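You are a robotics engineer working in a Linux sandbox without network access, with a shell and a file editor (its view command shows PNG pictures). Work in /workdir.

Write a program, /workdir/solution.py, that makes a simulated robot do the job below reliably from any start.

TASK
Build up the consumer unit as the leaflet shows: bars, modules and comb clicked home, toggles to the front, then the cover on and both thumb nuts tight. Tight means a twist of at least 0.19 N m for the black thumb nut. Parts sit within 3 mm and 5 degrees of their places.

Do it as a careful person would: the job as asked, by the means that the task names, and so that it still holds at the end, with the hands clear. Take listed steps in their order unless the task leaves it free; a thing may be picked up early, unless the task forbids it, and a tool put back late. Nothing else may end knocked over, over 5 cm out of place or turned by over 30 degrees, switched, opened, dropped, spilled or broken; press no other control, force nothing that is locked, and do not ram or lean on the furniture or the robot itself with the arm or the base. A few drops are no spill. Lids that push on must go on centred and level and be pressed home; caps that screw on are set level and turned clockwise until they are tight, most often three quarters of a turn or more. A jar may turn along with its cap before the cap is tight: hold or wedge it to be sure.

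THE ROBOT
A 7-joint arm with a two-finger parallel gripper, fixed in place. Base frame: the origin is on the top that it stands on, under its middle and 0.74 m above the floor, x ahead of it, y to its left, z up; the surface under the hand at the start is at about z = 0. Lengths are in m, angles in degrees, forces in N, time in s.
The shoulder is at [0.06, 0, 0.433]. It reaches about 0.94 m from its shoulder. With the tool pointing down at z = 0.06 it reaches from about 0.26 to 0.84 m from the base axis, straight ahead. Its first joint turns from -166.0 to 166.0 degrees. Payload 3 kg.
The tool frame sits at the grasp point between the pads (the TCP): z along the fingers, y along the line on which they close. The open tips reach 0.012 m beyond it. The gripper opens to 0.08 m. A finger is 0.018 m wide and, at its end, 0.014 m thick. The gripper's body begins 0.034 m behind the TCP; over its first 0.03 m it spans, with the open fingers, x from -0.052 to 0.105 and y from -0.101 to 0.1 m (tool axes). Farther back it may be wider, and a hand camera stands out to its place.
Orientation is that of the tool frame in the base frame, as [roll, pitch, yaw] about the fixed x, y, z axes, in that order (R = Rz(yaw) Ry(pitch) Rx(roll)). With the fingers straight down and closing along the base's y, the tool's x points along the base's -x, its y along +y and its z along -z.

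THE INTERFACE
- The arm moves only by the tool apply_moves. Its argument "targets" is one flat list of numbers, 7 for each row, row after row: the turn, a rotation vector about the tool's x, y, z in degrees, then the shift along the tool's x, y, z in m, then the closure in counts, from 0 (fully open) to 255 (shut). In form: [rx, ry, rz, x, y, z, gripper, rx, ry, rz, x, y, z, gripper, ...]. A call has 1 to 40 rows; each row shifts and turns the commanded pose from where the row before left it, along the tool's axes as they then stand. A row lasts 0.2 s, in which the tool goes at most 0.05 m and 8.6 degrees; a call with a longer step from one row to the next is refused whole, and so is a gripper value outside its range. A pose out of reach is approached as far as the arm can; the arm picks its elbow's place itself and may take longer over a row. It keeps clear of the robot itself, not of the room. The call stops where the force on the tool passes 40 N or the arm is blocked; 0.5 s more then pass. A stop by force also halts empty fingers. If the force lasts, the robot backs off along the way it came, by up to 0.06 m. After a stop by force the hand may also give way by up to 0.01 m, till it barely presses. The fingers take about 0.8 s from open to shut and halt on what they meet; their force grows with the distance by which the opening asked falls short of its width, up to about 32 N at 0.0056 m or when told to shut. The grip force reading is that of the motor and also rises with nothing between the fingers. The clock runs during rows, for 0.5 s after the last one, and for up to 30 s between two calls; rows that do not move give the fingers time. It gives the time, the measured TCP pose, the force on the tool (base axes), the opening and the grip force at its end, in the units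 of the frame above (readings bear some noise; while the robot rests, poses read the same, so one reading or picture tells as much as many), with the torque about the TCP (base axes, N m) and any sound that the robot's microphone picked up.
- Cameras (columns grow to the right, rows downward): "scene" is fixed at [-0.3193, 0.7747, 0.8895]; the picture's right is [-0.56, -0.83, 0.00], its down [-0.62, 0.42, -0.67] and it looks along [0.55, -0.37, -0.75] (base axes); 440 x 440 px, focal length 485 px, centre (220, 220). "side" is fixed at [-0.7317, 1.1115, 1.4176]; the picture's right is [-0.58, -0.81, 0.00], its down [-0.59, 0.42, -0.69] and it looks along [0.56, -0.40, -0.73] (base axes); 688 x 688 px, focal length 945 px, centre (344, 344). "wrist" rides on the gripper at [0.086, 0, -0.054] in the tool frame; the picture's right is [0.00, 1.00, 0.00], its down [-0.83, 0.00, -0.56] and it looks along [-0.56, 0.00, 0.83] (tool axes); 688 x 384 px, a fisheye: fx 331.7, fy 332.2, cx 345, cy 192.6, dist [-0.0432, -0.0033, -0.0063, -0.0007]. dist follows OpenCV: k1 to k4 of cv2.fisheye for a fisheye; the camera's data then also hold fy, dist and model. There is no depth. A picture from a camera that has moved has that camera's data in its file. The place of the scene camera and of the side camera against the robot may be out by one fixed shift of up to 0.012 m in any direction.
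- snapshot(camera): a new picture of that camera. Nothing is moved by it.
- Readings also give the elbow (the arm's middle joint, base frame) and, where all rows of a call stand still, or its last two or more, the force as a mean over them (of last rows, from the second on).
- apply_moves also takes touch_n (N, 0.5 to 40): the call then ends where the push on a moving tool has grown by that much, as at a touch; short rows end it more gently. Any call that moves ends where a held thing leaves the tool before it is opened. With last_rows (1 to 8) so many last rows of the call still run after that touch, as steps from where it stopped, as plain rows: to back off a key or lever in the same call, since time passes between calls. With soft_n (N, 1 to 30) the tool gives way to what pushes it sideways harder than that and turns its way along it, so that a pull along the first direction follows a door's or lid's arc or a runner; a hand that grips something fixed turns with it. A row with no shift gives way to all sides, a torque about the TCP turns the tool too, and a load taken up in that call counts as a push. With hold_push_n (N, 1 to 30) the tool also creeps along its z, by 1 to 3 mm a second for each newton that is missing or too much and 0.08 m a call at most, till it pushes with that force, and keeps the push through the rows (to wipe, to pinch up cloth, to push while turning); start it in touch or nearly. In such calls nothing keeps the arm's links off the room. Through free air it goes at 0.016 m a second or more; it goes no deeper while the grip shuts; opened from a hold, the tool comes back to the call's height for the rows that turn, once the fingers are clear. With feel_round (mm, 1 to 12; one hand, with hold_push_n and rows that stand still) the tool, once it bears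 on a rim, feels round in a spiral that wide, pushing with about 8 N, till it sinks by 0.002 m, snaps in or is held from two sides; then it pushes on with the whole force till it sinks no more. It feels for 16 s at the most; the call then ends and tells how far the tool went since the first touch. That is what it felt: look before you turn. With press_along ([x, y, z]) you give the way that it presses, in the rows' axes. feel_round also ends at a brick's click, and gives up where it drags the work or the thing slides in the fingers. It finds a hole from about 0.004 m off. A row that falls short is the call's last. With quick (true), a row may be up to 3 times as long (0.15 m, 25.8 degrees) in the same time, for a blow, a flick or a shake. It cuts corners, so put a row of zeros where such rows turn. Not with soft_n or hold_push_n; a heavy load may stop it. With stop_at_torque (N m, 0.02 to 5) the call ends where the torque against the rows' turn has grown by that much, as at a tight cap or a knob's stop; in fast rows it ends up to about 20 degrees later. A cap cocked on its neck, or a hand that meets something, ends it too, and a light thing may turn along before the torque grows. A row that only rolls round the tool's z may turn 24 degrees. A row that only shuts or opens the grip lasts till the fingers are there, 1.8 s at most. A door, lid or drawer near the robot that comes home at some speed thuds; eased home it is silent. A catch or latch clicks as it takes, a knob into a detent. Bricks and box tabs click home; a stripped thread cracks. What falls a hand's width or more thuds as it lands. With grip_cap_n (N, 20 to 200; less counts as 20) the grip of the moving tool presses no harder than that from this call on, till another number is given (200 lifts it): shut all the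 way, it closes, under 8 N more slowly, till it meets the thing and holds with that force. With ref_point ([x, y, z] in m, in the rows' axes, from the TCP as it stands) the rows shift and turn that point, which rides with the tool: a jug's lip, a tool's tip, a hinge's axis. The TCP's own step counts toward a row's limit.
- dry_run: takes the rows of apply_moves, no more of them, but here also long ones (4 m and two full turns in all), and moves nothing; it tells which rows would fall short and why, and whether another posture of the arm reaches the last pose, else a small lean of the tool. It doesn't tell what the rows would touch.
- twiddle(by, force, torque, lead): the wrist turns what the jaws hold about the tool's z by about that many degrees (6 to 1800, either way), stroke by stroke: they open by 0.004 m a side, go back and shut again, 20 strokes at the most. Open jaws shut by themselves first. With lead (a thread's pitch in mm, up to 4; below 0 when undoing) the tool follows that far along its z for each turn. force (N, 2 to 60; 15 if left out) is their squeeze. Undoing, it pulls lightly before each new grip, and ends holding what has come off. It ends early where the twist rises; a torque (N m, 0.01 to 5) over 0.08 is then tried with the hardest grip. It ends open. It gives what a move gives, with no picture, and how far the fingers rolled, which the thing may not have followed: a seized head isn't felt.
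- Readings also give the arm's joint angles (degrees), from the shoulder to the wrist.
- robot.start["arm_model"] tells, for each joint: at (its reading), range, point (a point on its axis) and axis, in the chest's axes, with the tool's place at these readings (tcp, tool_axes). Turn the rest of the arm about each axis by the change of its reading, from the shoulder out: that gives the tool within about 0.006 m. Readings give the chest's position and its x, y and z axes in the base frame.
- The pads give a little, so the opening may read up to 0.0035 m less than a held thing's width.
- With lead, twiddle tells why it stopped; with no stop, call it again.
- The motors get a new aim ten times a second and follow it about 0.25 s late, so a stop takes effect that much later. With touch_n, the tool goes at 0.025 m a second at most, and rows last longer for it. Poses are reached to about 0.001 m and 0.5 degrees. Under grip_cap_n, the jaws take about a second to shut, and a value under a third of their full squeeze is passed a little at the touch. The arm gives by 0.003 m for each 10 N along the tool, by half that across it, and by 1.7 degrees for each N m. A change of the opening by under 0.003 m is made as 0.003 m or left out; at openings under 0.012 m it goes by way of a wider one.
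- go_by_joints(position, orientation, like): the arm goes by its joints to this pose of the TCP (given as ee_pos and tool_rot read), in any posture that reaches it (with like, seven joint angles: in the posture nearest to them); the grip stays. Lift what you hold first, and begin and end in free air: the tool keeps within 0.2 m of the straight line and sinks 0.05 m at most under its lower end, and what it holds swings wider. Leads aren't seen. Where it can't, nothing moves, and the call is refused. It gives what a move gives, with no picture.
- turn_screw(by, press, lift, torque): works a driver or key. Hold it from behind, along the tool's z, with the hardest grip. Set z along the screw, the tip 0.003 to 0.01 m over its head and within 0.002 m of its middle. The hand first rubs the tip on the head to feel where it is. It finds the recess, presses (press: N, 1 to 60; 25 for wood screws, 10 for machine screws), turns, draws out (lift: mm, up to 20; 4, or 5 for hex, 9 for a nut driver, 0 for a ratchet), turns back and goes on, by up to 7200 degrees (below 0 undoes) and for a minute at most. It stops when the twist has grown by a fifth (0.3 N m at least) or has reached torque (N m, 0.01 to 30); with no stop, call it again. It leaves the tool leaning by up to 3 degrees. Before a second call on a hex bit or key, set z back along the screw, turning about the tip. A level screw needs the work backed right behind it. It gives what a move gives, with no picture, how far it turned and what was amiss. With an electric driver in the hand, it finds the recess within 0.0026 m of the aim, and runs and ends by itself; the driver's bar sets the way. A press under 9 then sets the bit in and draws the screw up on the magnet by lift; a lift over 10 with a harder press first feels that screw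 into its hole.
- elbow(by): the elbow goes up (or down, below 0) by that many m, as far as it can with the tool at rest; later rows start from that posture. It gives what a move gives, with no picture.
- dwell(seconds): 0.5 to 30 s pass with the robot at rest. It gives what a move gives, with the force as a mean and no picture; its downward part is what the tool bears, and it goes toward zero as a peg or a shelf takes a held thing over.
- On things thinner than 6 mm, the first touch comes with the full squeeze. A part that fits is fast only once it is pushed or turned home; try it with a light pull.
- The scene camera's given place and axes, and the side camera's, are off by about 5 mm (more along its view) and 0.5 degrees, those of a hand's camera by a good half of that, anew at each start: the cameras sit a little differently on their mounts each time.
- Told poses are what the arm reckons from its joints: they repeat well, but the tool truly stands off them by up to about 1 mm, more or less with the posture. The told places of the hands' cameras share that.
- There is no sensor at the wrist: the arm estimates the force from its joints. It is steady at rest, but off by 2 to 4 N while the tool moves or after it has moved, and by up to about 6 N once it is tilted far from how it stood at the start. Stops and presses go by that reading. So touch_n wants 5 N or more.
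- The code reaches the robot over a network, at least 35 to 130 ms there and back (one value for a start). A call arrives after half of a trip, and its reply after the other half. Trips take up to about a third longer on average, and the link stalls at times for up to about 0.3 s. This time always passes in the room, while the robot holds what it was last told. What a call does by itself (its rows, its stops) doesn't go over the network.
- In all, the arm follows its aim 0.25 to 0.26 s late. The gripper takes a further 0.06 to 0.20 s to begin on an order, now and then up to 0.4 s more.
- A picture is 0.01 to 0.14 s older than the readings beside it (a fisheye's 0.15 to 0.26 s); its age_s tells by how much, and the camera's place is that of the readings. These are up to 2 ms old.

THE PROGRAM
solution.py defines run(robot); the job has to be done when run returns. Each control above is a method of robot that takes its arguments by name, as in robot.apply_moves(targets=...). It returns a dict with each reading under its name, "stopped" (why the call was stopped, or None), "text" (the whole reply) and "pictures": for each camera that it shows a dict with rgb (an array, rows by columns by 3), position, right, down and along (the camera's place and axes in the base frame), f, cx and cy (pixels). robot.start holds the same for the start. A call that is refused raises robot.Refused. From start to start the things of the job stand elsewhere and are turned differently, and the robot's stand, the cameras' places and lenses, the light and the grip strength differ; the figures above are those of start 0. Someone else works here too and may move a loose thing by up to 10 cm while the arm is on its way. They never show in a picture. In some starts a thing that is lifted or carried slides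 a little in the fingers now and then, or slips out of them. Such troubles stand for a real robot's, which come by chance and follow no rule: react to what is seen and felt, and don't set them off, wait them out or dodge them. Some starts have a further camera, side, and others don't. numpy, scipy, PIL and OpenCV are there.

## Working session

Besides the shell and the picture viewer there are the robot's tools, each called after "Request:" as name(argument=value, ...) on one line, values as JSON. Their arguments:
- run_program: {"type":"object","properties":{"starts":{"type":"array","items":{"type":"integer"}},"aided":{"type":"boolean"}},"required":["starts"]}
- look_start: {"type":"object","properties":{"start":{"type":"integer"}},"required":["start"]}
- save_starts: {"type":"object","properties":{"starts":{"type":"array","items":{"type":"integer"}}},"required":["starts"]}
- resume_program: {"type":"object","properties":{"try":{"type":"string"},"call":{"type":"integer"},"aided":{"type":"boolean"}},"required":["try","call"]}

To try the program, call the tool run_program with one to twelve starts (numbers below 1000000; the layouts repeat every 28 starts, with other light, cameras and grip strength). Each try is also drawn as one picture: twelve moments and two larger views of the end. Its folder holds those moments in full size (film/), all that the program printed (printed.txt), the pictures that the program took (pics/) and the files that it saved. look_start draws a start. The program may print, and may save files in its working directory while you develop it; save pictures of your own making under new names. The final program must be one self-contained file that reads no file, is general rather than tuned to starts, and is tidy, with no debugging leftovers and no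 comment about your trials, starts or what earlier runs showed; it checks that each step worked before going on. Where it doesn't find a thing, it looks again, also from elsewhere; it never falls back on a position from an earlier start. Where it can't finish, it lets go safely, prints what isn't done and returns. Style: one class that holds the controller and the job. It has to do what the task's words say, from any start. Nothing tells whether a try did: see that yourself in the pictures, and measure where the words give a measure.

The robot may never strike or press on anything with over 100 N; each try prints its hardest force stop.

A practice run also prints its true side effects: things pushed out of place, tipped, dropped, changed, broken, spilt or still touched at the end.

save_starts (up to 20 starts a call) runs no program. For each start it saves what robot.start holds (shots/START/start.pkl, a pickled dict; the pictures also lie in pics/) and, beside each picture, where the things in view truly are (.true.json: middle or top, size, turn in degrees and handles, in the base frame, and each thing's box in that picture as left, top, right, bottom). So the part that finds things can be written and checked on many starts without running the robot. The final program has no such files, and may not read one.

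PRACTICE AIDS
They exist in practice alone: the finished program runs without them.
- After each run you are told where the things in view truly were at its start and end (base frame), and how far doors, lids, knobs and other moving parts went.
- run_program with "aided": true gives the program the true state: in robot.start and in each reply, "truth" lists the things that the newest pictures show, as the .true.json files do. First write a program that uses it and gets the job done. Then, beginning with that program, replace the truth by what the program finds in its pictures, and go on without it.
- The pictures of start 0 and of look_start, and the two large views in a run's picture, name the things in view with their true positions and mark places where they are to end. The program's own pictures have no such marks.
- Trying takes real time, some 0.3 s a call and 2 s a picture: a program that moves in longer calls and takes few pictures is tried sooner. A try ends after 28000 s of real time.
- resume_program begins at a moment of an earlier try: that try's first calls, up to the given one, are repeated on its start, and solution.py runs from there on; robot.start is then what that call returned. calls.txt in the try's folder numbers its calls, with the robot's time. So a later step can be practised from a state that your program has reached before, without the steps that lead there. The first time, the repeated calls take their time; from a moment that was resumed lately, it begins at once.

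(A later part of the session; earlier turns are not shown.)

```bash
cd /workdir; ls; ls dev; wc -l dev/*.py; cat dev/p1_geo.py
```

```text
dev
pics
runs
shots
solution.py
start0
v
__pycache__
ba.py
base.py
build.py
cam.py
cands.pkl
dbg.py
devsol.py
ed.py
exp.py
fitgeo.py
geo.py
kin.py
meas.py
off.py
p1_geo.py
p2_vis.py
p2b_find.py
p3_path.py
p4_kinds.py
p5_job.py
tool.py
unit.json
unit2.json
vis.py
vw.py
    33 dev/ba.py
    41 dev/base.py
     9 dev/build.py
    38 dev/cam.py
    39 dev/dbg.py
  1543 dev/devsol.py
    15 dev/ed.py
    63 dev/exp.py
    49 dev/fitgeo.py
    39 dev/geo.py
    27 dev/kin.py
    15 dev/meas.py
    17 dev/off.py
   265 dev/p1_geo.py
   126 dev/p2_vis.py
   228 dev/p2b_find.py
    92 dev/p3_path.py
    90 dev/p4_kinds.py
   703 dev/p5_job.py
    68 dev/tool.py
    99 dev/vis.py
    10 dev/vw.py
  3609 total
"""Builds up the consumer unit: bars, modules, comb, cover and thumb nuts.

Every thing is a model of boxes and cylinders.  The hand camera finds it by colour, and its
edges are then fitted to the picture, on the table as well as in the hand.  Poses are 4 x 4
matrices in the base frame, in m; the tables of sizes are in mm.
"""
from contextlib import suppress
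from functools import lru_cache
from itertools import islice, product
from types import SimpleNamespace as Record

import cv2
import numpy as np
from numpy.linalg import inv, norm
from scipy.spatial.transform import Rotation

# ---------------------------------------------------------------- poses

X, Y, UP = np.eye(3)
FINGERS_DOWN = np.diag([-1.0, 1.0, -1.0])


def pose(place=(0, 0, 0), axes=np.eye(3)):
    T = np.eye(4)
    T[:3, :3], T[:3, 3] = axes, place
    return T


def turn(degrees, axis=UP):
    return Rotation.from_rotvec(np.radians(degrees) * np.asarray(axis, float)).as_matrix()


def rotation_vector(axes):
    return Rotation.from_matrix(axes).as_rotvec(degrees=True)


def apply(T, points):
    return np.asarray(points) @ T[:3, :3].T + T[:3, 3]


def shifted(T, by):
    return pose(T[:3, 3] + by, T[:3, :3])


def spun(T, degrees, centre):
    """A pose turned round the vertical through a point."""
    return pose(centre - turn(degrees) @ centre, turn(degrees)) @ T


def direction(v):
    return v / (norm(v, axis=-1, keepdims=True) + 1e-12)


def bearing(v):
    return np.degrees(np.arctan2(v[1], v[0]))


def difference(A, B):
    """Distance and angle between two poses."""
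    return norm(A[:3, 3] - B[:3, 3]), norm(rotation_vector(A[:3, :3].T @ B[:3, :3]))


def tool_down(place, heading):
    """Tool pose with the fingers down and the camera looking along the heading."""
    return pose(place, turn(heading) @ FINGERS_DOWN)


# ---------------------------------------------------------------- models

PAINTS = dict(wood=(135, 113, 90), board=(62, 42, 27), label=(110, 96, 24), white=(180, 178, 177),
              grey=(145, 146, 149), rail=(160, 156, 140), slate=(88, 92, 101), black=(33, 33, 35),
              hole=(8, 8, 8), red=(140, 34, 32), blue=(29, 64, 138), yellow=(185, 150, 40),
              green=(34, 102, 50), orange=(175, 80, 28), brass=(140, 118, 70))
PAINT = {name: i for i, name in enumerate(PAINTS)}


def box(paint, x, y, z):
    """A solid; each range is a pair of bounds or a half width."""
    return PAINT[paint], False, [(-r, r) if np.isscalar(r) else sorted(r) for r in (x, y, z)]


def cylinder(paint, x, radius, z):
    return PAINT[paint], True, [(x - radius, x + radius), (-radius, radius), z]


def make_shape(solids, step=2.0):
    """The solids as arrays, with points and tangents along all of their edges."""
    paint, is_round, ranges = (np.array(a) for a in zip(*solids))
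    lo, hi = ranges[..., 0] / 1000, ranges[..., 1] / 1000
    points, tangents = [], []
    for low, size, rounded in zip(lo, hi - lo, is_round):
        if rounded:
            t = np.linspace(0, 2 * np.pi, max(16, int(size[0] * 3140 / step)), endpoint=False)
            for z in (0, 1):
                points.append(low + size * np.c_[0.5 + np.cos(t) / 2, 0.5 + np.sin(t) / 2, z + 0 * t])
                tangents.append(np.c_[-np.sin(t), np.cos(t), 0 * t])
            continue
        for axis, u, v in product(range(3), (0, 1), (0, 1)):
            n = int(size[axis] * 1000 / step + 0.4)
            t = (np.arange(n) + 0.5) / max(n, 1)
            points.append(low + size * np.roll(np.c_[t, u + 0 * t, v + 0 * t], axis, 1))
            tangents.append(np.tile(np.eye(3)[axis], (n, 1)))
    corners = np.vstack([np.where(pick, hi, lo) for pick in product((False, True), repeat=3)])
    return Record(lo=lo, hi=hi, paint=paint, round=is_round, bounds=np.array([lo.min(0), hi.max(0)]),
                  points=np.vstack(points), tangents=np.vstack(tangents), corners=corners)


def joined(shape, part, offset):
    """One shape of two, the second shifted by the offset."""
    moved = {name: getattr(part, name) + offset for name in ("lo", "hi", "bounds", "points", "corners")}
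    whole = Record(**{name: np.concatenate([array, moved.get(name, getattr(part, name))])
                      for name, array in vars(shape).items()})
    whole.bounds = np.array([whole.lo.min(0), whole.hi.max(0)])
    return whole


def holder_solids(x, y, length, width):
    """A holder for a bar or the comb: a pedestal with a three-sided wall at each end."""
    a, b = length / 2 + 0.5, width / 2 + 0.5
    solids = [box("grey", (x - a - 3, x + a + 3), (y - b - 3, y + b + 3), (15, 30))]
    for s in (-1, 1):
        solids.append(box("grey", (x + s * a, x + s * (a + 3)), (y - b - 3, y + b + 3), (30, 36)))
        solids += [box("grey", (x + s * (a - 12), x + s * (a + 3)), (y + t * b, y + t * (b + 3)), (30, 36))
                   for t in (-1, 1)]
    return solids


def unit_shape():
    solids = [box("board", 185, 100, (0, 12)), box("label", 55.2, (-97.8, -83.7), (11, 12.2)),
              box("white", 170, 80, (12, 15)), box("rail", 120, 17.3, (15, 30))]
    for s in (-1, 1):
        solids += [box("white", 170, (s * 77, s * 80), (12, 29.8)),
                   box("white", (s * 167, s * 170), 80, (12, 29.8)),
                   cylinder("white", s * 150, 8.8, (15, 71)), cylinder("grey", s * 150, 3, (71, 89))]
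        solids += holder_solids(s * 60, 60, 90, 14)
    solids += [box("black", (x - 0.4, x + 0.4), 15, (30, 36)) for x in (-110, -70, *range(-30, 111, 20))]
    return make_shape(solids + holder_solids(20, -54, 140, 12), 3.0)


def module_shape(paint, half):
    solids = [box("grey", half, (-31, 41), (5, 45.5)), box("grey", half, (-41, -31), (5, 21.2)),
              box("grey", half, (-41, -18.3), (0, 5)), box("grey", half, (18.3, 41), (0, 5)),
              box(paint, half, 22.2, (45.5, 65.3))]
    if paint != "grey":
        solids += [box("grey" if paint == "black" else "black", half - 2.3, (-13.7, -5.6), (65.3, 73)),
                   box("white", half - 1.6, (7.4, 16.6), (65, 65.5))]
    return make_shape(solids, 1.5)


def bar_shape(paint):
    return make_shape([box(paint, 44.8, 6.8, (0, 18)), box("brass", 41, 3.9, (18, 25.7))], 1.5)


def comb_shape():
    teeth = [box("orange", (x - 3.1, x + 3.1), (5.9, 21), (16.6, 18)) for x in range(-60, 61, 20)]
    return make_shape([box("orange", 70, 5.9, (0, 22)), box("orange", 14.8, 5.9, (22, 40))] + teeth, 1.5)


def cover_shape():
    solids = []
    for s in (-1, 1):
        solids += [box("white", 170, (s * 23.8, s * 80), (41.5, 44.2)),
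                   box("white", (s * 110.4, s * 170), 80, (41.5, 44.2)),
                   box("white", 170, (s * 77, s * 80), (0, 44.2)),
                   box("white", (s * 167, s * 170), 80, (0, 44.2)),
                   box("slate", 29.6, (s * 49.8, s * 60.3), (44.2, 61.8)),
                   cylinder("hole", s * 150, 3.8, (44, 44.25))]
    return make_shape(solids)


def nut_shape():
    return make_shape([cylinder("black", 0, 12.7, (4.9, 16)), cylinder("black", 0, 7, (0, 4.9)),
                       cylinder("hole", 0, 4, (15, 16.05))], 1.0)


@lru_cache(maxsize=None)
def hand_shape(gap):
    """The gripper, its cameras and the wrist in the tool frame, at an opening in m."""
    g = gap * 500
    solids = [box("white", 21, 101, (-50, -34)), box("white", 30, 101, (-102, -50)),
              box("black", (-52, -20), 16, (-72, -34)), box("black", (68, 106), 17, (-82, -42)),
              box("black", (30, 75), 7, (-105, -68)), box("white", 48, 48, (-270, -102))]
    for s in (-1, 1):
        solids += [box("black", 9, (s * g, s * (g + 14)), (-7, 12)),
                   box("white", 10, (s * g, s * (g + 20)), (-16, -7)),
                   box("white", 11, (s * g, s * (g + 27)), (-34, -16))]
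    return make_shape(solids, 8.0)


STAND = make_shape([box("black", (-200, 146), (-132, 217), (70, 101)), cylinder("grey", 0, 110, (0, 12)),
                    cylinder("grey", 0, 70, (12, 70)), box("white", (-95, 75), 95, (101, 240)),
                    cylinder("white", 60, 75, (101, 430))], 6.0)


def cast_on_shape(shape, origin, rays):
    """Distance, paint and face of the nearest solid along each ray, in the shape's frame."""
    rays = np.where(np.abs(rays) < 1e-9, 1e-9, rays)
    distance, paint, face = np.full(len(rays), np.inf), np.zeros(len(rays), int), np.zeros(len(rays), int)
    t = (shape.bounds[:, None] - origin) / rays
    hit = np.flatnonzero(np.maximum(t.min(0).max(1), 0) <= t.max(0).min(1))
    if len(hit):
        rays = rays[hit]
        a, b = (shape.lo - origin) / rays[:, None], (shape.hi - origin) / rays[:, None]
        near, far = np.minimum(a, b), np.maximum(a, b)
        for i in np.flatnonzero(shape.round):
            centre = (shape.lo[i, :2] + shape.hi[i, :2]) / 2 - origin[:2]
            radius = (shape.hi[i, 0] - shape.lo[i, 0]) / 2
            A, B = (rays[:, :2] ** 2).sum(1), rays[:, :2] @ centre
            D = B * B - A * (centre @ centre - radius ** 2)
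            root = np.sqrt(np.maximum(D, 0))
            near[:, i, :2] = np.where(D > 0, (B - root) / A, np.inf)[:, None]
            far[:, i, :2] = ((B + root) / A)[:, None]
        t = np.maximum(np.maximum(near[..., 0], near[..., 1]), near[..., 2])
        t[(t > np.minimum(np.minimum(far[..., 0], far[..., 1]), far[..., 2])) | (t < 0)] = np.inf
        first, row = t.argmin(1), np.arange(len(hit))
        distance[hit], paint[hit], face[hit] = t[row, first], shape.paint[first], near[row, first].argmax(1)
    return distance, paint, face


def cast(bodies, origin, rays):
    """The same for the table and a list of (shape, pose), in the base frame."""
    distance = (origin[2] + 1e-4) / np.maximum(-rays[:, 2], 1e-3)
    paint, face = np.full(len(rays), PAINT["wood"]), np.full(len(rays), 2)
    for shape, T in bodies:
        t, p, f = cast_on_shape(shape, (origin - T[:3, 3]) @ T[:3, :3], rays @ T[:3, :3])
        nearer = t < distance
        distance[nearer], paint[nearer], face[nearer] = t[nearer], p[nearer], f[nearer]
    return distance, paint, face


def gap_to_shape(shape, points, limit):
    """Least distance (below 0 inside) from points in a shape's frame to the shape."""
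    points = points[((points > shape.bounds[0] - limit) & (points < shape.bounds[1] + limit)).all(1)]
    if not len(points):
        return limit
    offset = points[:, None] - (shape.lo + shape.hi) / 2
    half = (shape.hi - shape.lo) / 2
    d = np.abs(offset) - half
    d[:, shape.round, 0] = norm(offset[:, shape.round, :2], axis=2) - half[shape.round, 0]
    d[:, shape.round, 1] = -1
    return min(limit, (norm(np.maximum(d, 0), axis=2) + np.minimum(d.max(2), 0)).min())


def clearance(shape, T, bodies, limit=0.02):
    """Least distance between a shape at T and the bodies, up to the limit."""
    least = limit
    for other, U in bodies:
        relative = inv(U) @ T
        corners = apply(relative, shape.corners)
        if ((corners.min(0) < other.bounds[1] + least) & (corners.max(0) > other.bounds[0] - least)).all():
            least = gap_to_shape(other, np.vstack([corners, apply(relative, shape.points)]), least)
            least = min(least, gap_to_shape(shape, apply(inv(relative), other.points[::2]), max(least, 0)))
            if least < min(limit, 0):
                break
    return least


def lowest(shape, T):
    return apply(T, shape.points)[:, 2].min()


def middle(shape, T):
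    return apply(T, shape.bounds.mean(0))
```

```bash
cd /workdir; cat dev/p3_path.py dev/p4_kinds.py
```

```text
# ---------------------------------------------------------------- paths

SHOULDER = np.array([0.06, 0.0, 0.433])


def to_polar(T):
    """Radius, azimuth and height round the shoulder, and the tool's heading and lean from there."""
    offset = T[:2, 3] - SHOULDER[:2]
    axes = turn(-bearing(offset)) @ T[:3, :3] @ FINGERS_DOWN
    lean = direction(np.cross(UP, axes[:, 2])) * np.degrees(np.arccos(np.clip(axes[2, 2], -1, 1)))
    heading = (bearing(turn(-1, lean) @ axes[:, 0]) + 135) % 360 - 135
    return np.array([norm(offset), bearing(offset), T[2, 3], heading, *lean[:2]])


def from_polar(radius, azimuth, height, heading, roll=0.0, pitch=0.0):
    place = turn(azimuth) @ [radius, 0, height] + SHOULDER * [1, 1, 0]
    return pose(place, turn(azimuth) @ turn(1, [roll, pitch, 0]) @ turn(heading) @ FINGERS_DOWN)


def stretch(T):
    """Distance from the shoulder to the wrist at a tool pose."""
    flange = T[:3, 3] - 0.207 * T[:3, 2] - SHOULDER
    return np.hypot(flange @ T[:3, 2], norm(np.cross(flange, T[:3, 2])) - 0.088)


def outward(T):
    return direction(np.r_[T[:2, 3] - SHOULDER[:2], 0])


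def eased(T):
    """The pose, moved outward till the arm is no longer folded tightly."""
    while stretch(T) < 0.27:
        T = shifted(T, 0.005 * outward(T))
    return T


def arc(A, B):
    """Poses from A to B along an arc round the shoulder that keeps the wrist within its range."""
    a, b = to_polar(A), to_polar(B)
    count = int(max(1, np.ceil(np.abs((b - a) / [0.03, 4, 0.03, 8, 6, 6]).max())))
    return [from_polar(*(a + (b - a) * i / count)) for i in range(1, count + 1)]


def rows_along(poses, closure, step=0.04, spin=8.0):
    rows = []
    for A, B in zip(poses, poses[1:]):
        rotation, shift = rotation_vector(A[:3, :3].T @ B[:3, :3]), B[:3, 3] - A[:3, 3]
        n = int(max(1, np.ceil(norm(shift) / step), np.ceil(norm(rotation) / spin)))
        rows += [[*rotation / n, *shift / n @ A[:3, :3] @ turn(i / n, rotation), closure] for i in range(n)]
    return rows


def closure_for(gap):
    return int(np.clip(255 * (1 - gap / 0.08), 0, 255))


def between(A, B, share):
    rotation = rotation_vector(A[:3, :3].T @ B[:3, :3])
    return pose(A[:3, 3] + share * (B - A)[:3, 3], A[:3, :3] @ turn(share, rotation))


def line(A, B, step=0.03):
    distance, angle = difference(A, B)
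    count = int(np.ceil(max(distance / step, angle / 8) - 1e-6))
    return [between(A, B, i / count) for i in range(1, count + 1)] or [B]


def within_reach(T, spare_turn=0, spare_stretch=0.0):
    return (0.19 + spare_stretch < stretch(T) < 0.715 - spare_stretch
            and -115 + spare_turn < to_polar(T)[3] < 205 - spare_turn)


def can_grip(T):
    """Whether the fingers point downward enough and close along the table."""
    return abs(T[2, 1]) < 0.65 and T[2, 2] < -0.35


def room(load, T, bodies, limit=0.02, table=True):
    """Least distance from what the tool carries at T to the bodies and the table, up to the limit."""
    return min(clearance(shape, T @ H, bodies, min(limit, lowest(shape, T @ H)) if table else limit)
               for shape, H in load)


def alike_poses(A, B, distance, angle):
    return (np.array(difference(A, B)) < (distance, angle)).all()


def alike(thing, A, B, distance, angle):
    return any(alike_poses(A @ pose(axes=turn(a)), B, distance, angle + 8 * (len(thing.kind.turns) > 2))
               for a in thing.kind.turns)


# ---------------------------------------------------------------- the parts and the leaflet's steps

def hold(point, axis, width, seats=-1, cost=0.0):
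    """Tool poses in a part's frame, with the pads on a point (mm) and the tool leaning round the axis.

    Up to a lean of seats degrees, the part can be fitted with that grip."""
    grips = []
    for side, lean in product((1, -1), range(-180, 180, 5)):
        y, z = side * axis, turn(lean, axis) @ (Y if axis[2] else -UP)
        grips.append(Record(T=pose(np.divide(point, 1000) - 0.005 * z, np.c_[np.cross(y, z), y, z]),
                            width=width / 1000, seats=abs(lean) <= seats, cost=cost))
    return grips


def make_kind(shape, key, holds=(), ups=((0, UP),), turns=(0,), heading=180, hover=0.012, play=0.0005):
    """A kind of thing.

    key: the paint by which it is spotted.  ups: how it can rest, each with the number of regrips
    that stand it up.  turns: the turns that leave it looking the same.  heading: the hand's best
    heading in the unit.  hover: the height at which it is lined up.  play: how closely.
    """
    return Record(shape=shape, key=PAINT[key], grips=sum(holds, []), turns=turns, heading=heading,
                  hover=hover, play=play,
                  rests=[Record(rank=rank, T=resting_pose(shape, up)) for rank, up in ups])


def module_kind(paint, half=8.6):
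    holds = [hold((0, 0, 55), Y, 44.4, seats=0), hold((0, 0, 60), Y, 44.4, cost=0.3),
             hold((0, 0, 55), X, 2 * half, cost=0.5)]
    holds += [hold((0, y, 25), X, 2 * half, cost=1.0) for y in (-28, 0, 28)]
    holds += [hold((0, 7, 35.2), UP, 60.3, cost=0.5), hold((0, 32, 22.8), UP, 45.5, cost=0.5),
              hold((0, -32, 10.6), UP, 21.2, cost=1.0)]
    return make_kind(module_shape(paint, half), paint, holds, hover=0.015, play=0.0007,
                     ups=[(0, UP), (1, X), (1, -X), (1, -Y), (1, Y)])


def bar_kind(paint):
    holds = [hold((0, 0, 11), Y, 13.6, seats=0)]
    holds += [hold((x, 0, 11), Y, 13.6, cost=0.5) for x in (-32, 32)]
    holds += [hold((x, 0, 12.8), UP, 25.7, cost=0.5) for x in (-32, 32)]
    return make_kind(bar_shape(paint), paint, holds, ups=[(0, UP), (1, X), (1, -X), (2, Y), (2, -Y)],
                     turns=(0, 180), hover=0.011)


ASKEW = Record(rank=3, T=None)
KINDS = {
    "unit": make_kind(unit_shape(), "label"),
    "cover": make_kind(cover_shape(), "white", [hold((0, y, 53), Y, 10.5, seats=30) for y in (-55, 55)],
                       turns=(0, 180), hover=0.032),
    "leaflet": make_kind(make_shape([box("white", 210, (0, 3), (0, 303))], 6.0), "white",
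                         ups=[(0, (0, -0.5, 0.866))]),
    "main isolator": module_kind("red", 18.6),
    "blue breaker": module_kind("blue"),
    "yellow breaker": module_kind("yellow"),
    "green breaker": module_kind("green"),
    "trip module": module_kind("black", 18.6),
    "blank module": module_kind("grey"),
    "neutral bar": bar_kind("blue"),
    "earth bar": bar_kind("green"),
    "comb": make_kind(comb_shape(), "orange",
                      [hold((0, 0, 35), X, 29.6, seats=0), hold((0, 0, 32), Y, 11.8, cost=0.3),
                       hold((0, 0, 20), UP, 40, cost=0.5), hold((-50, 0, 11), UP, 22, cost=0.7),
                       hold((50, 0, 11), UP, 22, cost=0.7)],
                      ups=[(0, UP), (1, Y), (1, (0, -0.74, 0.67)), (1, (0, -0.82, -0.57))],
                      heading=90, hover=0.011),
    "thumb nut": make_kind(nut_shape(), "black",
                           [hold((0, 0, 9), turn(a) @ X, 25, seats=0) for a in range(0, 180, 15)],
                           ups=[(0, UP), (1, X), (2, -UP)], turns=range(0, 360, 15), hover=0.02),
}

# Each part with its place in the unit (mm): x to the right, y to the back.
STEPS = [("neutral bar", (-60, 60, 30.5)), ("earth bar", (60, 60, 30.5)),
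         ("main isolator", (-90, 0, 25)), ("trip module", (-50, 0, 25)),
         ("blue breaker", (-20, 0, 25)), ("blue breaker", (0, 0, 25)), ("yellow breaker", (20, 0, 25)),
         ("green breaker", (40, 0, 25)), ("yellow breaker", (60, 0, 25)), ("green breaker", (80, 0, 25)),
         ("blank module", (100, 0, 25)), ("comb", (20, -54, 30.5)), ("cover", (0, 0, 30.5)),
         ("thumb nut", (-150, 0, 74.8)), ("thumb nut", (150, 0, 74.8))]


def place_of(step):
    return pose(np.divide(step[1], 1000))


TABLE = np.array([[-0.15, -0.8], [1.0, 0.95]])
SURVEY = [(a, -90) for a in (100, 70, 40, 10, -20, -50)] + [(a, 90) for a in (-95, -65, -35, -5, 25, 55)]
ROUND_THE_UNIT = [(-0.1, -0.03, 90), (0.1, -0.03, 90), (0.05, 0, 180), (-0.12, 0, 180), (0, 0, 260)]
SURE = 0.15
TIGHT = 0.3
```

```bash
cd /workdir; sed -n 1,370p dev/p5_job.py
```

```text
class Blocked(RuntimeError):
    pass


class Job:
    """Controls the arm and does the job.  A step that fails raises RuntimeError and is tried anew."""

    def __init__(self, robot):
        self.robot, self.reading, self.closure = robot, robot.start, 0
        self.wood, self.mount, self.overview = None, np.eye(4), []
        names = sorted(["unit", "leaflet"] + [name for name, _ in STEPS], key=list(KINDS).index)
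        self.things = [Record(name=name, kind=KINDS[name], shape=KINDS[name].shape, rest=KINDS[name].rests[0],
                              T=None, known=False, views=[], in_hand=None) for name in names]
        self.unit, self.held, self.looks = self.things[0], None, {}

    # ------------------------------------------------------------ moving

    @property
    def tool(self):
        angles = Rotation.from_euler("xyz", self.reading["tool_rot"], degrees=True)
        return pose(self.reading["ee_pos"], angles.as_matrix())

    @property
    def gap(self):
        return self.reading["finger_gap"]

    def send(self, rows, **options):
        """Runs the rows; tells whether all of them ran."""
        for i in range(0, len(rows), 40):
            self.reading = self.robot.apply_moves(targets=np.ravel(rows[i:i + 40]).tolist(), **options)
            self.check_hold()
            if self.reading["stopped"] or any(key.startswith("out of reach") for key in self.reading):
                note("   stopped:", (self.reading["stopped"] or str([v for k, v in self.reading.items() if "reach" in k]))[:110], self.reading["wrist_force"]) if "as was asked" not in str(self.reading["stopped"]) else 0  #DBG
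                return False
        return True

    def still(self, count):
        return [[0] * 6 + [self.closure]] * count

    def check_hold(self):
        if self.held:
            self.held.T = self.tool @ self.held.in_hand
            if self.gap < self.held.width - 0.006:
                thing, self.held = self.held, None
                thing.rest, thing.known = ASKEW, False
                raise RuntimeError(f"the {thing.name} is no longer in the hand")

    def follow(self, poses, step=0.04, **options):
        """Goes along the poses, and makes up for what the arm lags or gives at the end."""
        for poses in (poses, poses[-1:]):
            ran = self.send(rows_along([self.tool] + poses, self.closure, step) + self.still(2), **options)
            distance, angle = difference(self.tool, poses[-1])
            if not ran or distance < 0.0025 and angle < 1.5 or distance > 0.03:
                break
        if distance > 0.005 or angle > 3:
            raise RuntimeError(f"the hand stopped {distance * 1000:.0f} mm and {angle:.0f} degrees short")

    def set_gap(self, gap):
        self.closure = closure_for(gap)
        self.send(self.still(1))

    def bodies(self, *without):
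        return [(STAND, np.eye(4))] + [(thing.shape, thing.T) for thing in self.things if thing.known
                                       and not any(thing is other for other in without + (self.held,))]

    def loose_things(self):
        return [thing for thing in self.things if thing.kind.grips and thing.known]

    def load(self, gap=None):
        """What moves with the tool, as (shape, pose in the tool frame)."""
        hand = [(hand_shape(round(self.gap if gap is None else gap, 3)), np.eye(4))]
        return hand + [(self.held.shape, self.held.in_hand)] if self.held else hand

    def route(self, goal):
        """The lowest clear way to a pose."""
        start, load, bodies = self.tool, self.load(), self.bodies()
        needed = min(room(load, T, bodies, 0.015) for T in (start, goal)) - 0.002
        for extra in (None, 0.0, 0.07, 0.14, 0.22):
            if extra is None:
                if norm((goal - start)[:2, 3]) > 0.05 or difference(start, goal)[1] > 30:
                    continue
                poses = line(start, goal)
            else:
                a, b = (shifted(T, UP * max(0, 0.11 + extra - min(lowest(shape, T @ H) for shape, H in load)))
                        for T in (start, goal))
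                poses = line(start, a) + line(a, eased(a)) + list(map(eased, arc(a, b))) + line(eased(b), b) + line(b, goal)
            if all(room(load, T, bodies, 0.015) >= needed for T in poses):
                return poses
        raise RuntimeError("there is no clear way for the hand")

    def move(self, goal):
        self.follow(self.route(goal))

    def can_follow(self, poses):
        poses = arc(self.tool, poses[0])[:-1:3] + poses
        rows = rows_along([self.tool] + poses, self.closure, 0.2, 45)
        reply = self.robot.dry_run(targets=np.ravel(rows[:40]).tolist())
        note("   dry:", reply["text"][:300].replace("\n", " | ")) if reply.get("would fall short") else 0  #DBG
        return not reply.get("would fall short")

    def rise(self, height):
        """Goes up out of the things to a height, as far as the arm can."""
        if self.tool[2, 3] < 0.13:
            way = self.way_out(self.tool, self.load(), self.bodies(), 0) or [shifted(self.tool, 0.1 * UP)]
            self.send(rows_along([self.tool] + way, self.closure, 0.02))
        top = eased(shifted(self.tool, max(0, height - self.tool[2, 3]) * UP))
        self.send(rows_along([self.tool, top], self.closure, 0.025))

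    def straighten_arm(self):
        """Brings the arm back to its plain posture when the elbow or the wrist has wound up."""
        for radius, height in ((0.42, 0.4), (0.55, 0.35), (0.5, 0.5)):
            joints = self.reading["joint angles"]
            if abs(joints[2]) < 60 and abs(joints[4]) < 90:
                return
            self.rise(0.28)
            _, azimuth, _, heading, _, _ = to_polar(self.tool)
            azimuth, heading = np.clip(azimuth, -80, 80), np.clip(heading, -90, 180)
            T = from_polar(radius, azimuth, height, heading)
            note("straightening", joints, self.reading["joint angles"], flat(self.tool))  #DBG
            with suppress(self.robot.Refused):
                self.reading = self.robot.go_by_joints(
                    position=T[:3, 3].tolist(),
                    orientation=Rotation.from_matrix(T[:3, :3]).as_euler("xyz", degrees=True).tolist(),
                    like=[azimuth, -10, 0, 140, 0, 50, -heading])
            note("straightened", self.reading["joint angles"], self.reading["stopped"])  #DBG
            self.check_hold()

    # ------------------------------------------------------------ seeing

    def photograph(self):
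        picture = self.robot.snapshot(camera="wrist")["pictures"]["wrist"]
        return picture, [(hand_shape(round(self.gap + 0.002, 3)), self.tool)]

    def look(self):
        picture, hand = self.photograph()
        return make_view(picture, self.wood, self.mount, hand)

    def survey(self):
        """Pictures of the whole table."""
        shots = []
        for azimuth, heading in SURVEY:
            self.move(from_polar(0.47, azimuth, 0.36, heading))
            shots.append(self.photograph())
        self.wood = table_colour([picture for picture, _ in shots])
        self.overview = [make_view(picture, self.wood, self.mount, hand) for picture, hand in shots]
        return self.overview

    def look_round(self, place):
        """Pictures of the table round a place, from three sides."""
        radius, azimuth = to_polar(pose(place))[:2]
        views = []
        for heading in (-90, 0, 90) if radius > 0.35 else (-90, 90, 170):
            aim = place - 0.07 * turn(azimuth + heading) @ X
            reach, turned = to_polar(pose(aim))[:2]
            self.move(from_polar(np.clip(reach, 0.33, 0.62), turned, 0.31, heading))
            views.append(self.look())
        return views

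    def search(self, thing, views, region, fallen):
        """The best match for a thing in a region, as (merit, pose, rest)."""
        key = thing.name, len(thing.shape.paint)
        if key not in self.looks:
            self.looks[key] = make_looks(thing.shape)
        looks, others, fits = self.looks[key], self.bodies(thing), [(0, None, None)]
        for rests in [thing.kind.rests, [ASKEW]][:1 + bool(thing.kind.grips)] if fallen else [[thing.rest]]:
            level, found, tried = rests[0] is not ASKEW, [], []
            for view in views:
                hide(view, others, not level)
            for rest in rests:
                poses = likely_poses(looks, thing.kind.key, views, region, rest.T) if level or fallen else []
                starts = [thing.T] if thing.T is not None and rest is thing.rest else []
                if not level:
                    starts += [T for _, T, _ in fits[1:]]
                elif len(thing.kind.turns) == 1:
                    starts += [spun(T, 180, middle(thing.shape, T)) for _, T in poses[:1]]
                poses += [climb(looks, T, views, 0.003, level) for T in starts]
                found += [(score, T, rest) for score, T in poses]
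            found.sort(key=lambda f: -f[0])
            for score, T, rest in found:
                if score > 0.6 * found[0][0] and not any(alike(thing, T, other, 0.004, 8) for other in tried):
                    tried.append(T)
                    T, quality = settle(thing.shape, T, views, others, (5, 5, 0, 0, 0, 4) if level else (6, 6, 6, 8, 8, 8))
                    if not level:
                        gap = room([(thing.shape, np.eye(4))], T, others)
                        quality *= 0.9 / (1 + (gap / 0.008) ** 2)
                    fits.append((quality * np.sqrt(score), T, rest))
        note("  search", thing.name, [(round(float(f[0]), 2), flat(f[1]), round(np.degrees(np.arccos(min(1, f[1][2, 2])))), f[2].rank) for f in sorted(fits[1:], key=lambda f: -f[0])[:3]])  #DBG
        return max(fits, key=lambda f: f[0])

    def locate(self, thing, views, reach=None, fallen=False):
        """Updates a thing's pose if the views show it, within reach of where it was or anywhere."""
        region = TABLE if reach is None else middle(thing.shape, thing.T)[:2] + [[-reach], [reach]]
        merit, T, rest = self.search(thing, views, region, fallen)
        thing.known = merit > SURE
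        if thing.known:
            thing.T, thing.rest = T, rest
        return thing.known

    def find_again(self, thing):
        """Looks for a thing in any pose: round its last place, then on the whole table and closer up."""
        for attempt in range(2):
            if attempt or thing.T is None:
                merit, T, rest = self.search(thing, self.survey(), TABLE, True)
                if not merit:
                    break
                thing.T, thing.rest = T, rest
            thing.known = False
            views = self.look_round(middle(thing.shape, thing.T))
            if self.locate(thing, views, 0.2, fallen=True):
                thing.views = views
                return self.check_neighbours(thing, views)
        raise RuntimeError(f"the {thing.name} is nowhere to be seen")

    def check_neighbours(self, thing, views):
        """Looks for those of a thing's neighbours that no longer show in their places."""
        for other in self.loose_things():
            if other is not thing and norm(middle(other.shape, other.T) - middle(thing.shape, thing.T)) < 0.15:
                match, visible = colour_match(other.shape, other.T, views, self.bodies(other))
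                if visible > 0.6 and match < 0.15:
                    note("  neighbour gone", other.name, round(match, 2), round(visible, 2))  #DBG
                    with suppress(RuntimeError):
                        self.find_again(other)

    def find_everything(self):
        """Finds the things, and learns from the unit how the camera sits on its mount."""
        views = self.survey()
        for thing in self.things[:3]:
            self.locate(thing, views)
        if not self.unit.known:
            self.find_again(self.unit)
        close = []
        for x, y, heading in ROUND_THE_UNIT:
            T = self.unit.T @ tool_down([x, y, 0.16], heading)
            if within_reach(T) and room(self.load(), T, self.bodies()) > 0.015:
                self.move(T)
                close.append(self.look())
        self.unit.T, support = fit_edges(self.unit.shape, self.unit.T, close, self.bodies(self.unit),
                                         (10, 10, 0, 0, 0, 3), (7, 5, 3, 2, 1.5, 1, 0.8), calibrate=True)
        if support < 0.25:
            raise RuntimeError("the unit does not match its pictures")
        self.mount = inv(close[0].told) @ close[0].T
        note("mount", six(self.mount), "unit", flat(self.unit.T), round(support, 2), len(close))  #DBG
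        for view in self.overview:
            view.T, view.masks = view.told @ self.mount, {}
        for thing in self.things[1:]:
            self.locate(thing, self.overview + close)

    def review(self, thing):
        """Takes a close look at a thing and its neighbours; tells whether it is still there."""
        view = self.look()
        if not self.locate(thing, [view] + thing.views, 0.06, fallen=bool(thing.views)):
            return False
        self.check_neighbours(thing, [view])
        return True

    # ------------------------------------------------------------ planning

    def way_out(self, T, load, bodies, sideways):
        """A clear way from a pose up into free air that first goes at least so far sideways."""
        groups = [([part], group, room([part], T, group, margin, False) - 0.001)
                  for part in load for group, margin in ((bodies[:1], 0.012), (bodies[1:], 0.003))]
        starts = [] if sideways else [0.02 * UP, -0.02 * T[:3, 2], 0.02 * (X + UP)]
        starts += [length * turn(angle) @ outward(T) + 0.003 * UP
                   for length in (0.03, 0.06, 0.09) if length >= sideways for angle in (0, 45, -45, 90, -90)]
        lift = max(0.06, 0.11 - T[2, 3])
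        for first, spread in product(starts, (0.6, 0) if stretch(shifted(T, lift * UP)) < 0.25 else (0, 0.6)):
            near = shifted(T, first)
            far = shifted(near, (lift - first[2]) * (UP + spread * outward(T)))
            way = [near, far, eased(shifted(far, 0.06 * UP))]
            poses = (P for A, B in zip([T] + way, way) for P in line(A, B, 0.01))
            if all(map(within_reach, way)) and all(room(part, P, group, needed, False) >= needed
                                                   for P in poses for part, group, needed in groups):
                return way
        return None

    def seat_for(self, thing, goal, grip):
        """The thing's pose in the unit that suits a grip best, with its cost, if the hand fits there."""
        options = []
        for angle in thing.kind.turns:
            seat = goal @ pose(axes=turn(angle))
            T = seat @ grip
            cost = (1 - np.cos(np.radians(bearing(-T[:2, 0]) - thing.kind.heading))) / 2
            options.append((cost, seat))
        for cost, seat in sorted(options, key=lambda o: o[0]):
            T = self.unit.T @ seat @ grip
            if within_reach(T, 8) and within_reach(shifted(T, 0.1 * UP), 8):
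                return cost, seat
        return np.inf, None

    def free_spots(self, thing):
        """Places with bare table round them, the nearest to the thing first."""
        size = norm(np.ptp(thing.shape.bounds, axis=0)[:2]) / 2
        spots = np.array([turn(a) @ X * r for a in range(-75, 90, 6) for r in (0.38, 0.44, 0.5, 0.56)])
        ring = np.array([turn(a) @ X * r * (size + 0.03) for a in range(0, 360, 30) for r in (0.4, 1)])
        for view in self.overview:
            view.open = view.colours
        bare = paint_share(self.overview, PAINT["wood"], spots[:, None] + ring).mean(1)
        bodies = self.bodies(thing)
        cost = norm(spots - middle(thing.shape, thing.T), axis=1) + 1 - np.minimum(bare, 0.7)
        for spot in spots[np.argsort(cost)]:
            if all(gap_to_shape(shape, apply(inv(T), [spot + 0.01 * UP]), 1.0) > size + 0.04 for shape, T in bodies):
                yield spot

    def rests_for(self, thing, grip, width):
        """The ways in which a thing can be put down with this grip, the best first."""
        hand = hand_shape(round(width + 0.012, 3))
        return [rest for rest in thing.kind.rests if can_grip(rest.T @ grip) and lowest(hand, rest.T @ grip) > 0.001]

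    def stage_for(self, thing, grip, width, spots):
        """A pose on the table, with room round it, for a thing in this grip; and its rest."""
        load, bodies = self.load(width + 0.012)[:1], self.bodies(thing)
        for rest, spot in product(self.rests_for(thing, grip, width), spots):
            stages = [pose(spot, self.unit.T[:3, :3] @ turn(angle)) @ rest.T for angle in (0, 45, -45, 90, -90, 135, -135, 180)]
            for stage in sorted(stages, key=lambda S: round(S[:3, 2] @ outward(S), 1)):
                T = stage @ grip
                if (within_reach(T, 15, 0.04) and T[:3, 2] @ outward(T) > -0.4
                        and room(load, T, bodies, 0.01, False) >= 0.01):
                    return stage, rest
        return None, None

    def grip_options(self, thing, goal):
        """The grips on a thing that are within reach, as (cost, tool pose, width, seat), the best first."""
        options, hand, stand = [], self.load(0.04)[0][0], self.bodies()[:1]
        for grip in thing.kind.grips:
            T = thing.T @ grip.T
            if not (can_grip(T) and within_reach(T)):
                continue
            pad = np.abs(T[2, :3]) @ [0.009, 0, 0.007]
            rises = np.arange(max(0, 0.002 - lowest(hand, T)), pad + 0.002, 0.003)
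            costs = [60 * (rise - clearance(hand, shifted(T, rise * UP), stand, 0.006)) for rise in rises]
            if not costs:
                continue
            rise = rises[np.argmin(costs)]
            seats = grip.seats and rise < 0.001 and goal is not None
            cost, seat = self.seat_for(thing, goal, grip.T) if seats else (0, None)
            T = shifted(T, rise * UP)
            if seat is None:
                rests = self.rests_for(thing, inv(thing.T) @ T, grip.width)
                cost = 5 + 3 * rests[0].rank if rests else np.inf
            _, _, _, heading, *lean = to_polar(T)
            cost += min(costs) + grip.cost + norm(lean) / 30 + abs(heading - 45) / 400 + abs(T[2, 1])
            cost += difference(T, self.tool)[1] / 1000 + 20 * max(0, stretch(T) - 0.69)
            options.append((cost, T, grip.width, seat))
        return sorted((option for option in options if option[0] < np.inf), key=lambda option: option[0])

    def opening_for(self, thing, T, width, margin):
        """An opening with which the hand fits round a thing at T, if there is one."""
        stand, *others = self.bodies(thing)
        for gap in (width + 0.016, width + 0.005 + margin):
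            hand = self.load(gap)
            if (room(hand, T, others, margin, False) >= margin and room(hand, T, [(thing.shape, thing.T)]) > 0.0005
                    and room(hand, shifted(T, 0.012 * X), [stand]) > 0):
                return gap
        return None

    def plans(self, thing, goal):
        """Ways to take a thing: so that it can be fitted at the goal, or else put down in a better place."""
        options, spots = self.grip_options(thing, goal), None
        for margin, (cost, T, width, seat) in product((0.003, 0.0005), options):
            gap, in_hand, stage, rest = self.opening_for(thing, T, width, margin), inv(T) @ thing.T, None, None
            if gap and seat is None:
                spots = spots or list(islice(self.free_spots(thing), 6))
                stage, rest = self.stage_for(thing, inv(in_hand), width, spots)
            if not gap or seat is None and stage is None:
                continue
            for sideways in (0, 0.03, 0.09):
                down = self.way_out(T, self.load(gap), self.bodies(), sideways)
                up = down and self.way_out(T, self.load(width) + [(thing.shape, in_hand)], self.bodies(thing), sideways)
                if not up:
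                    break
```

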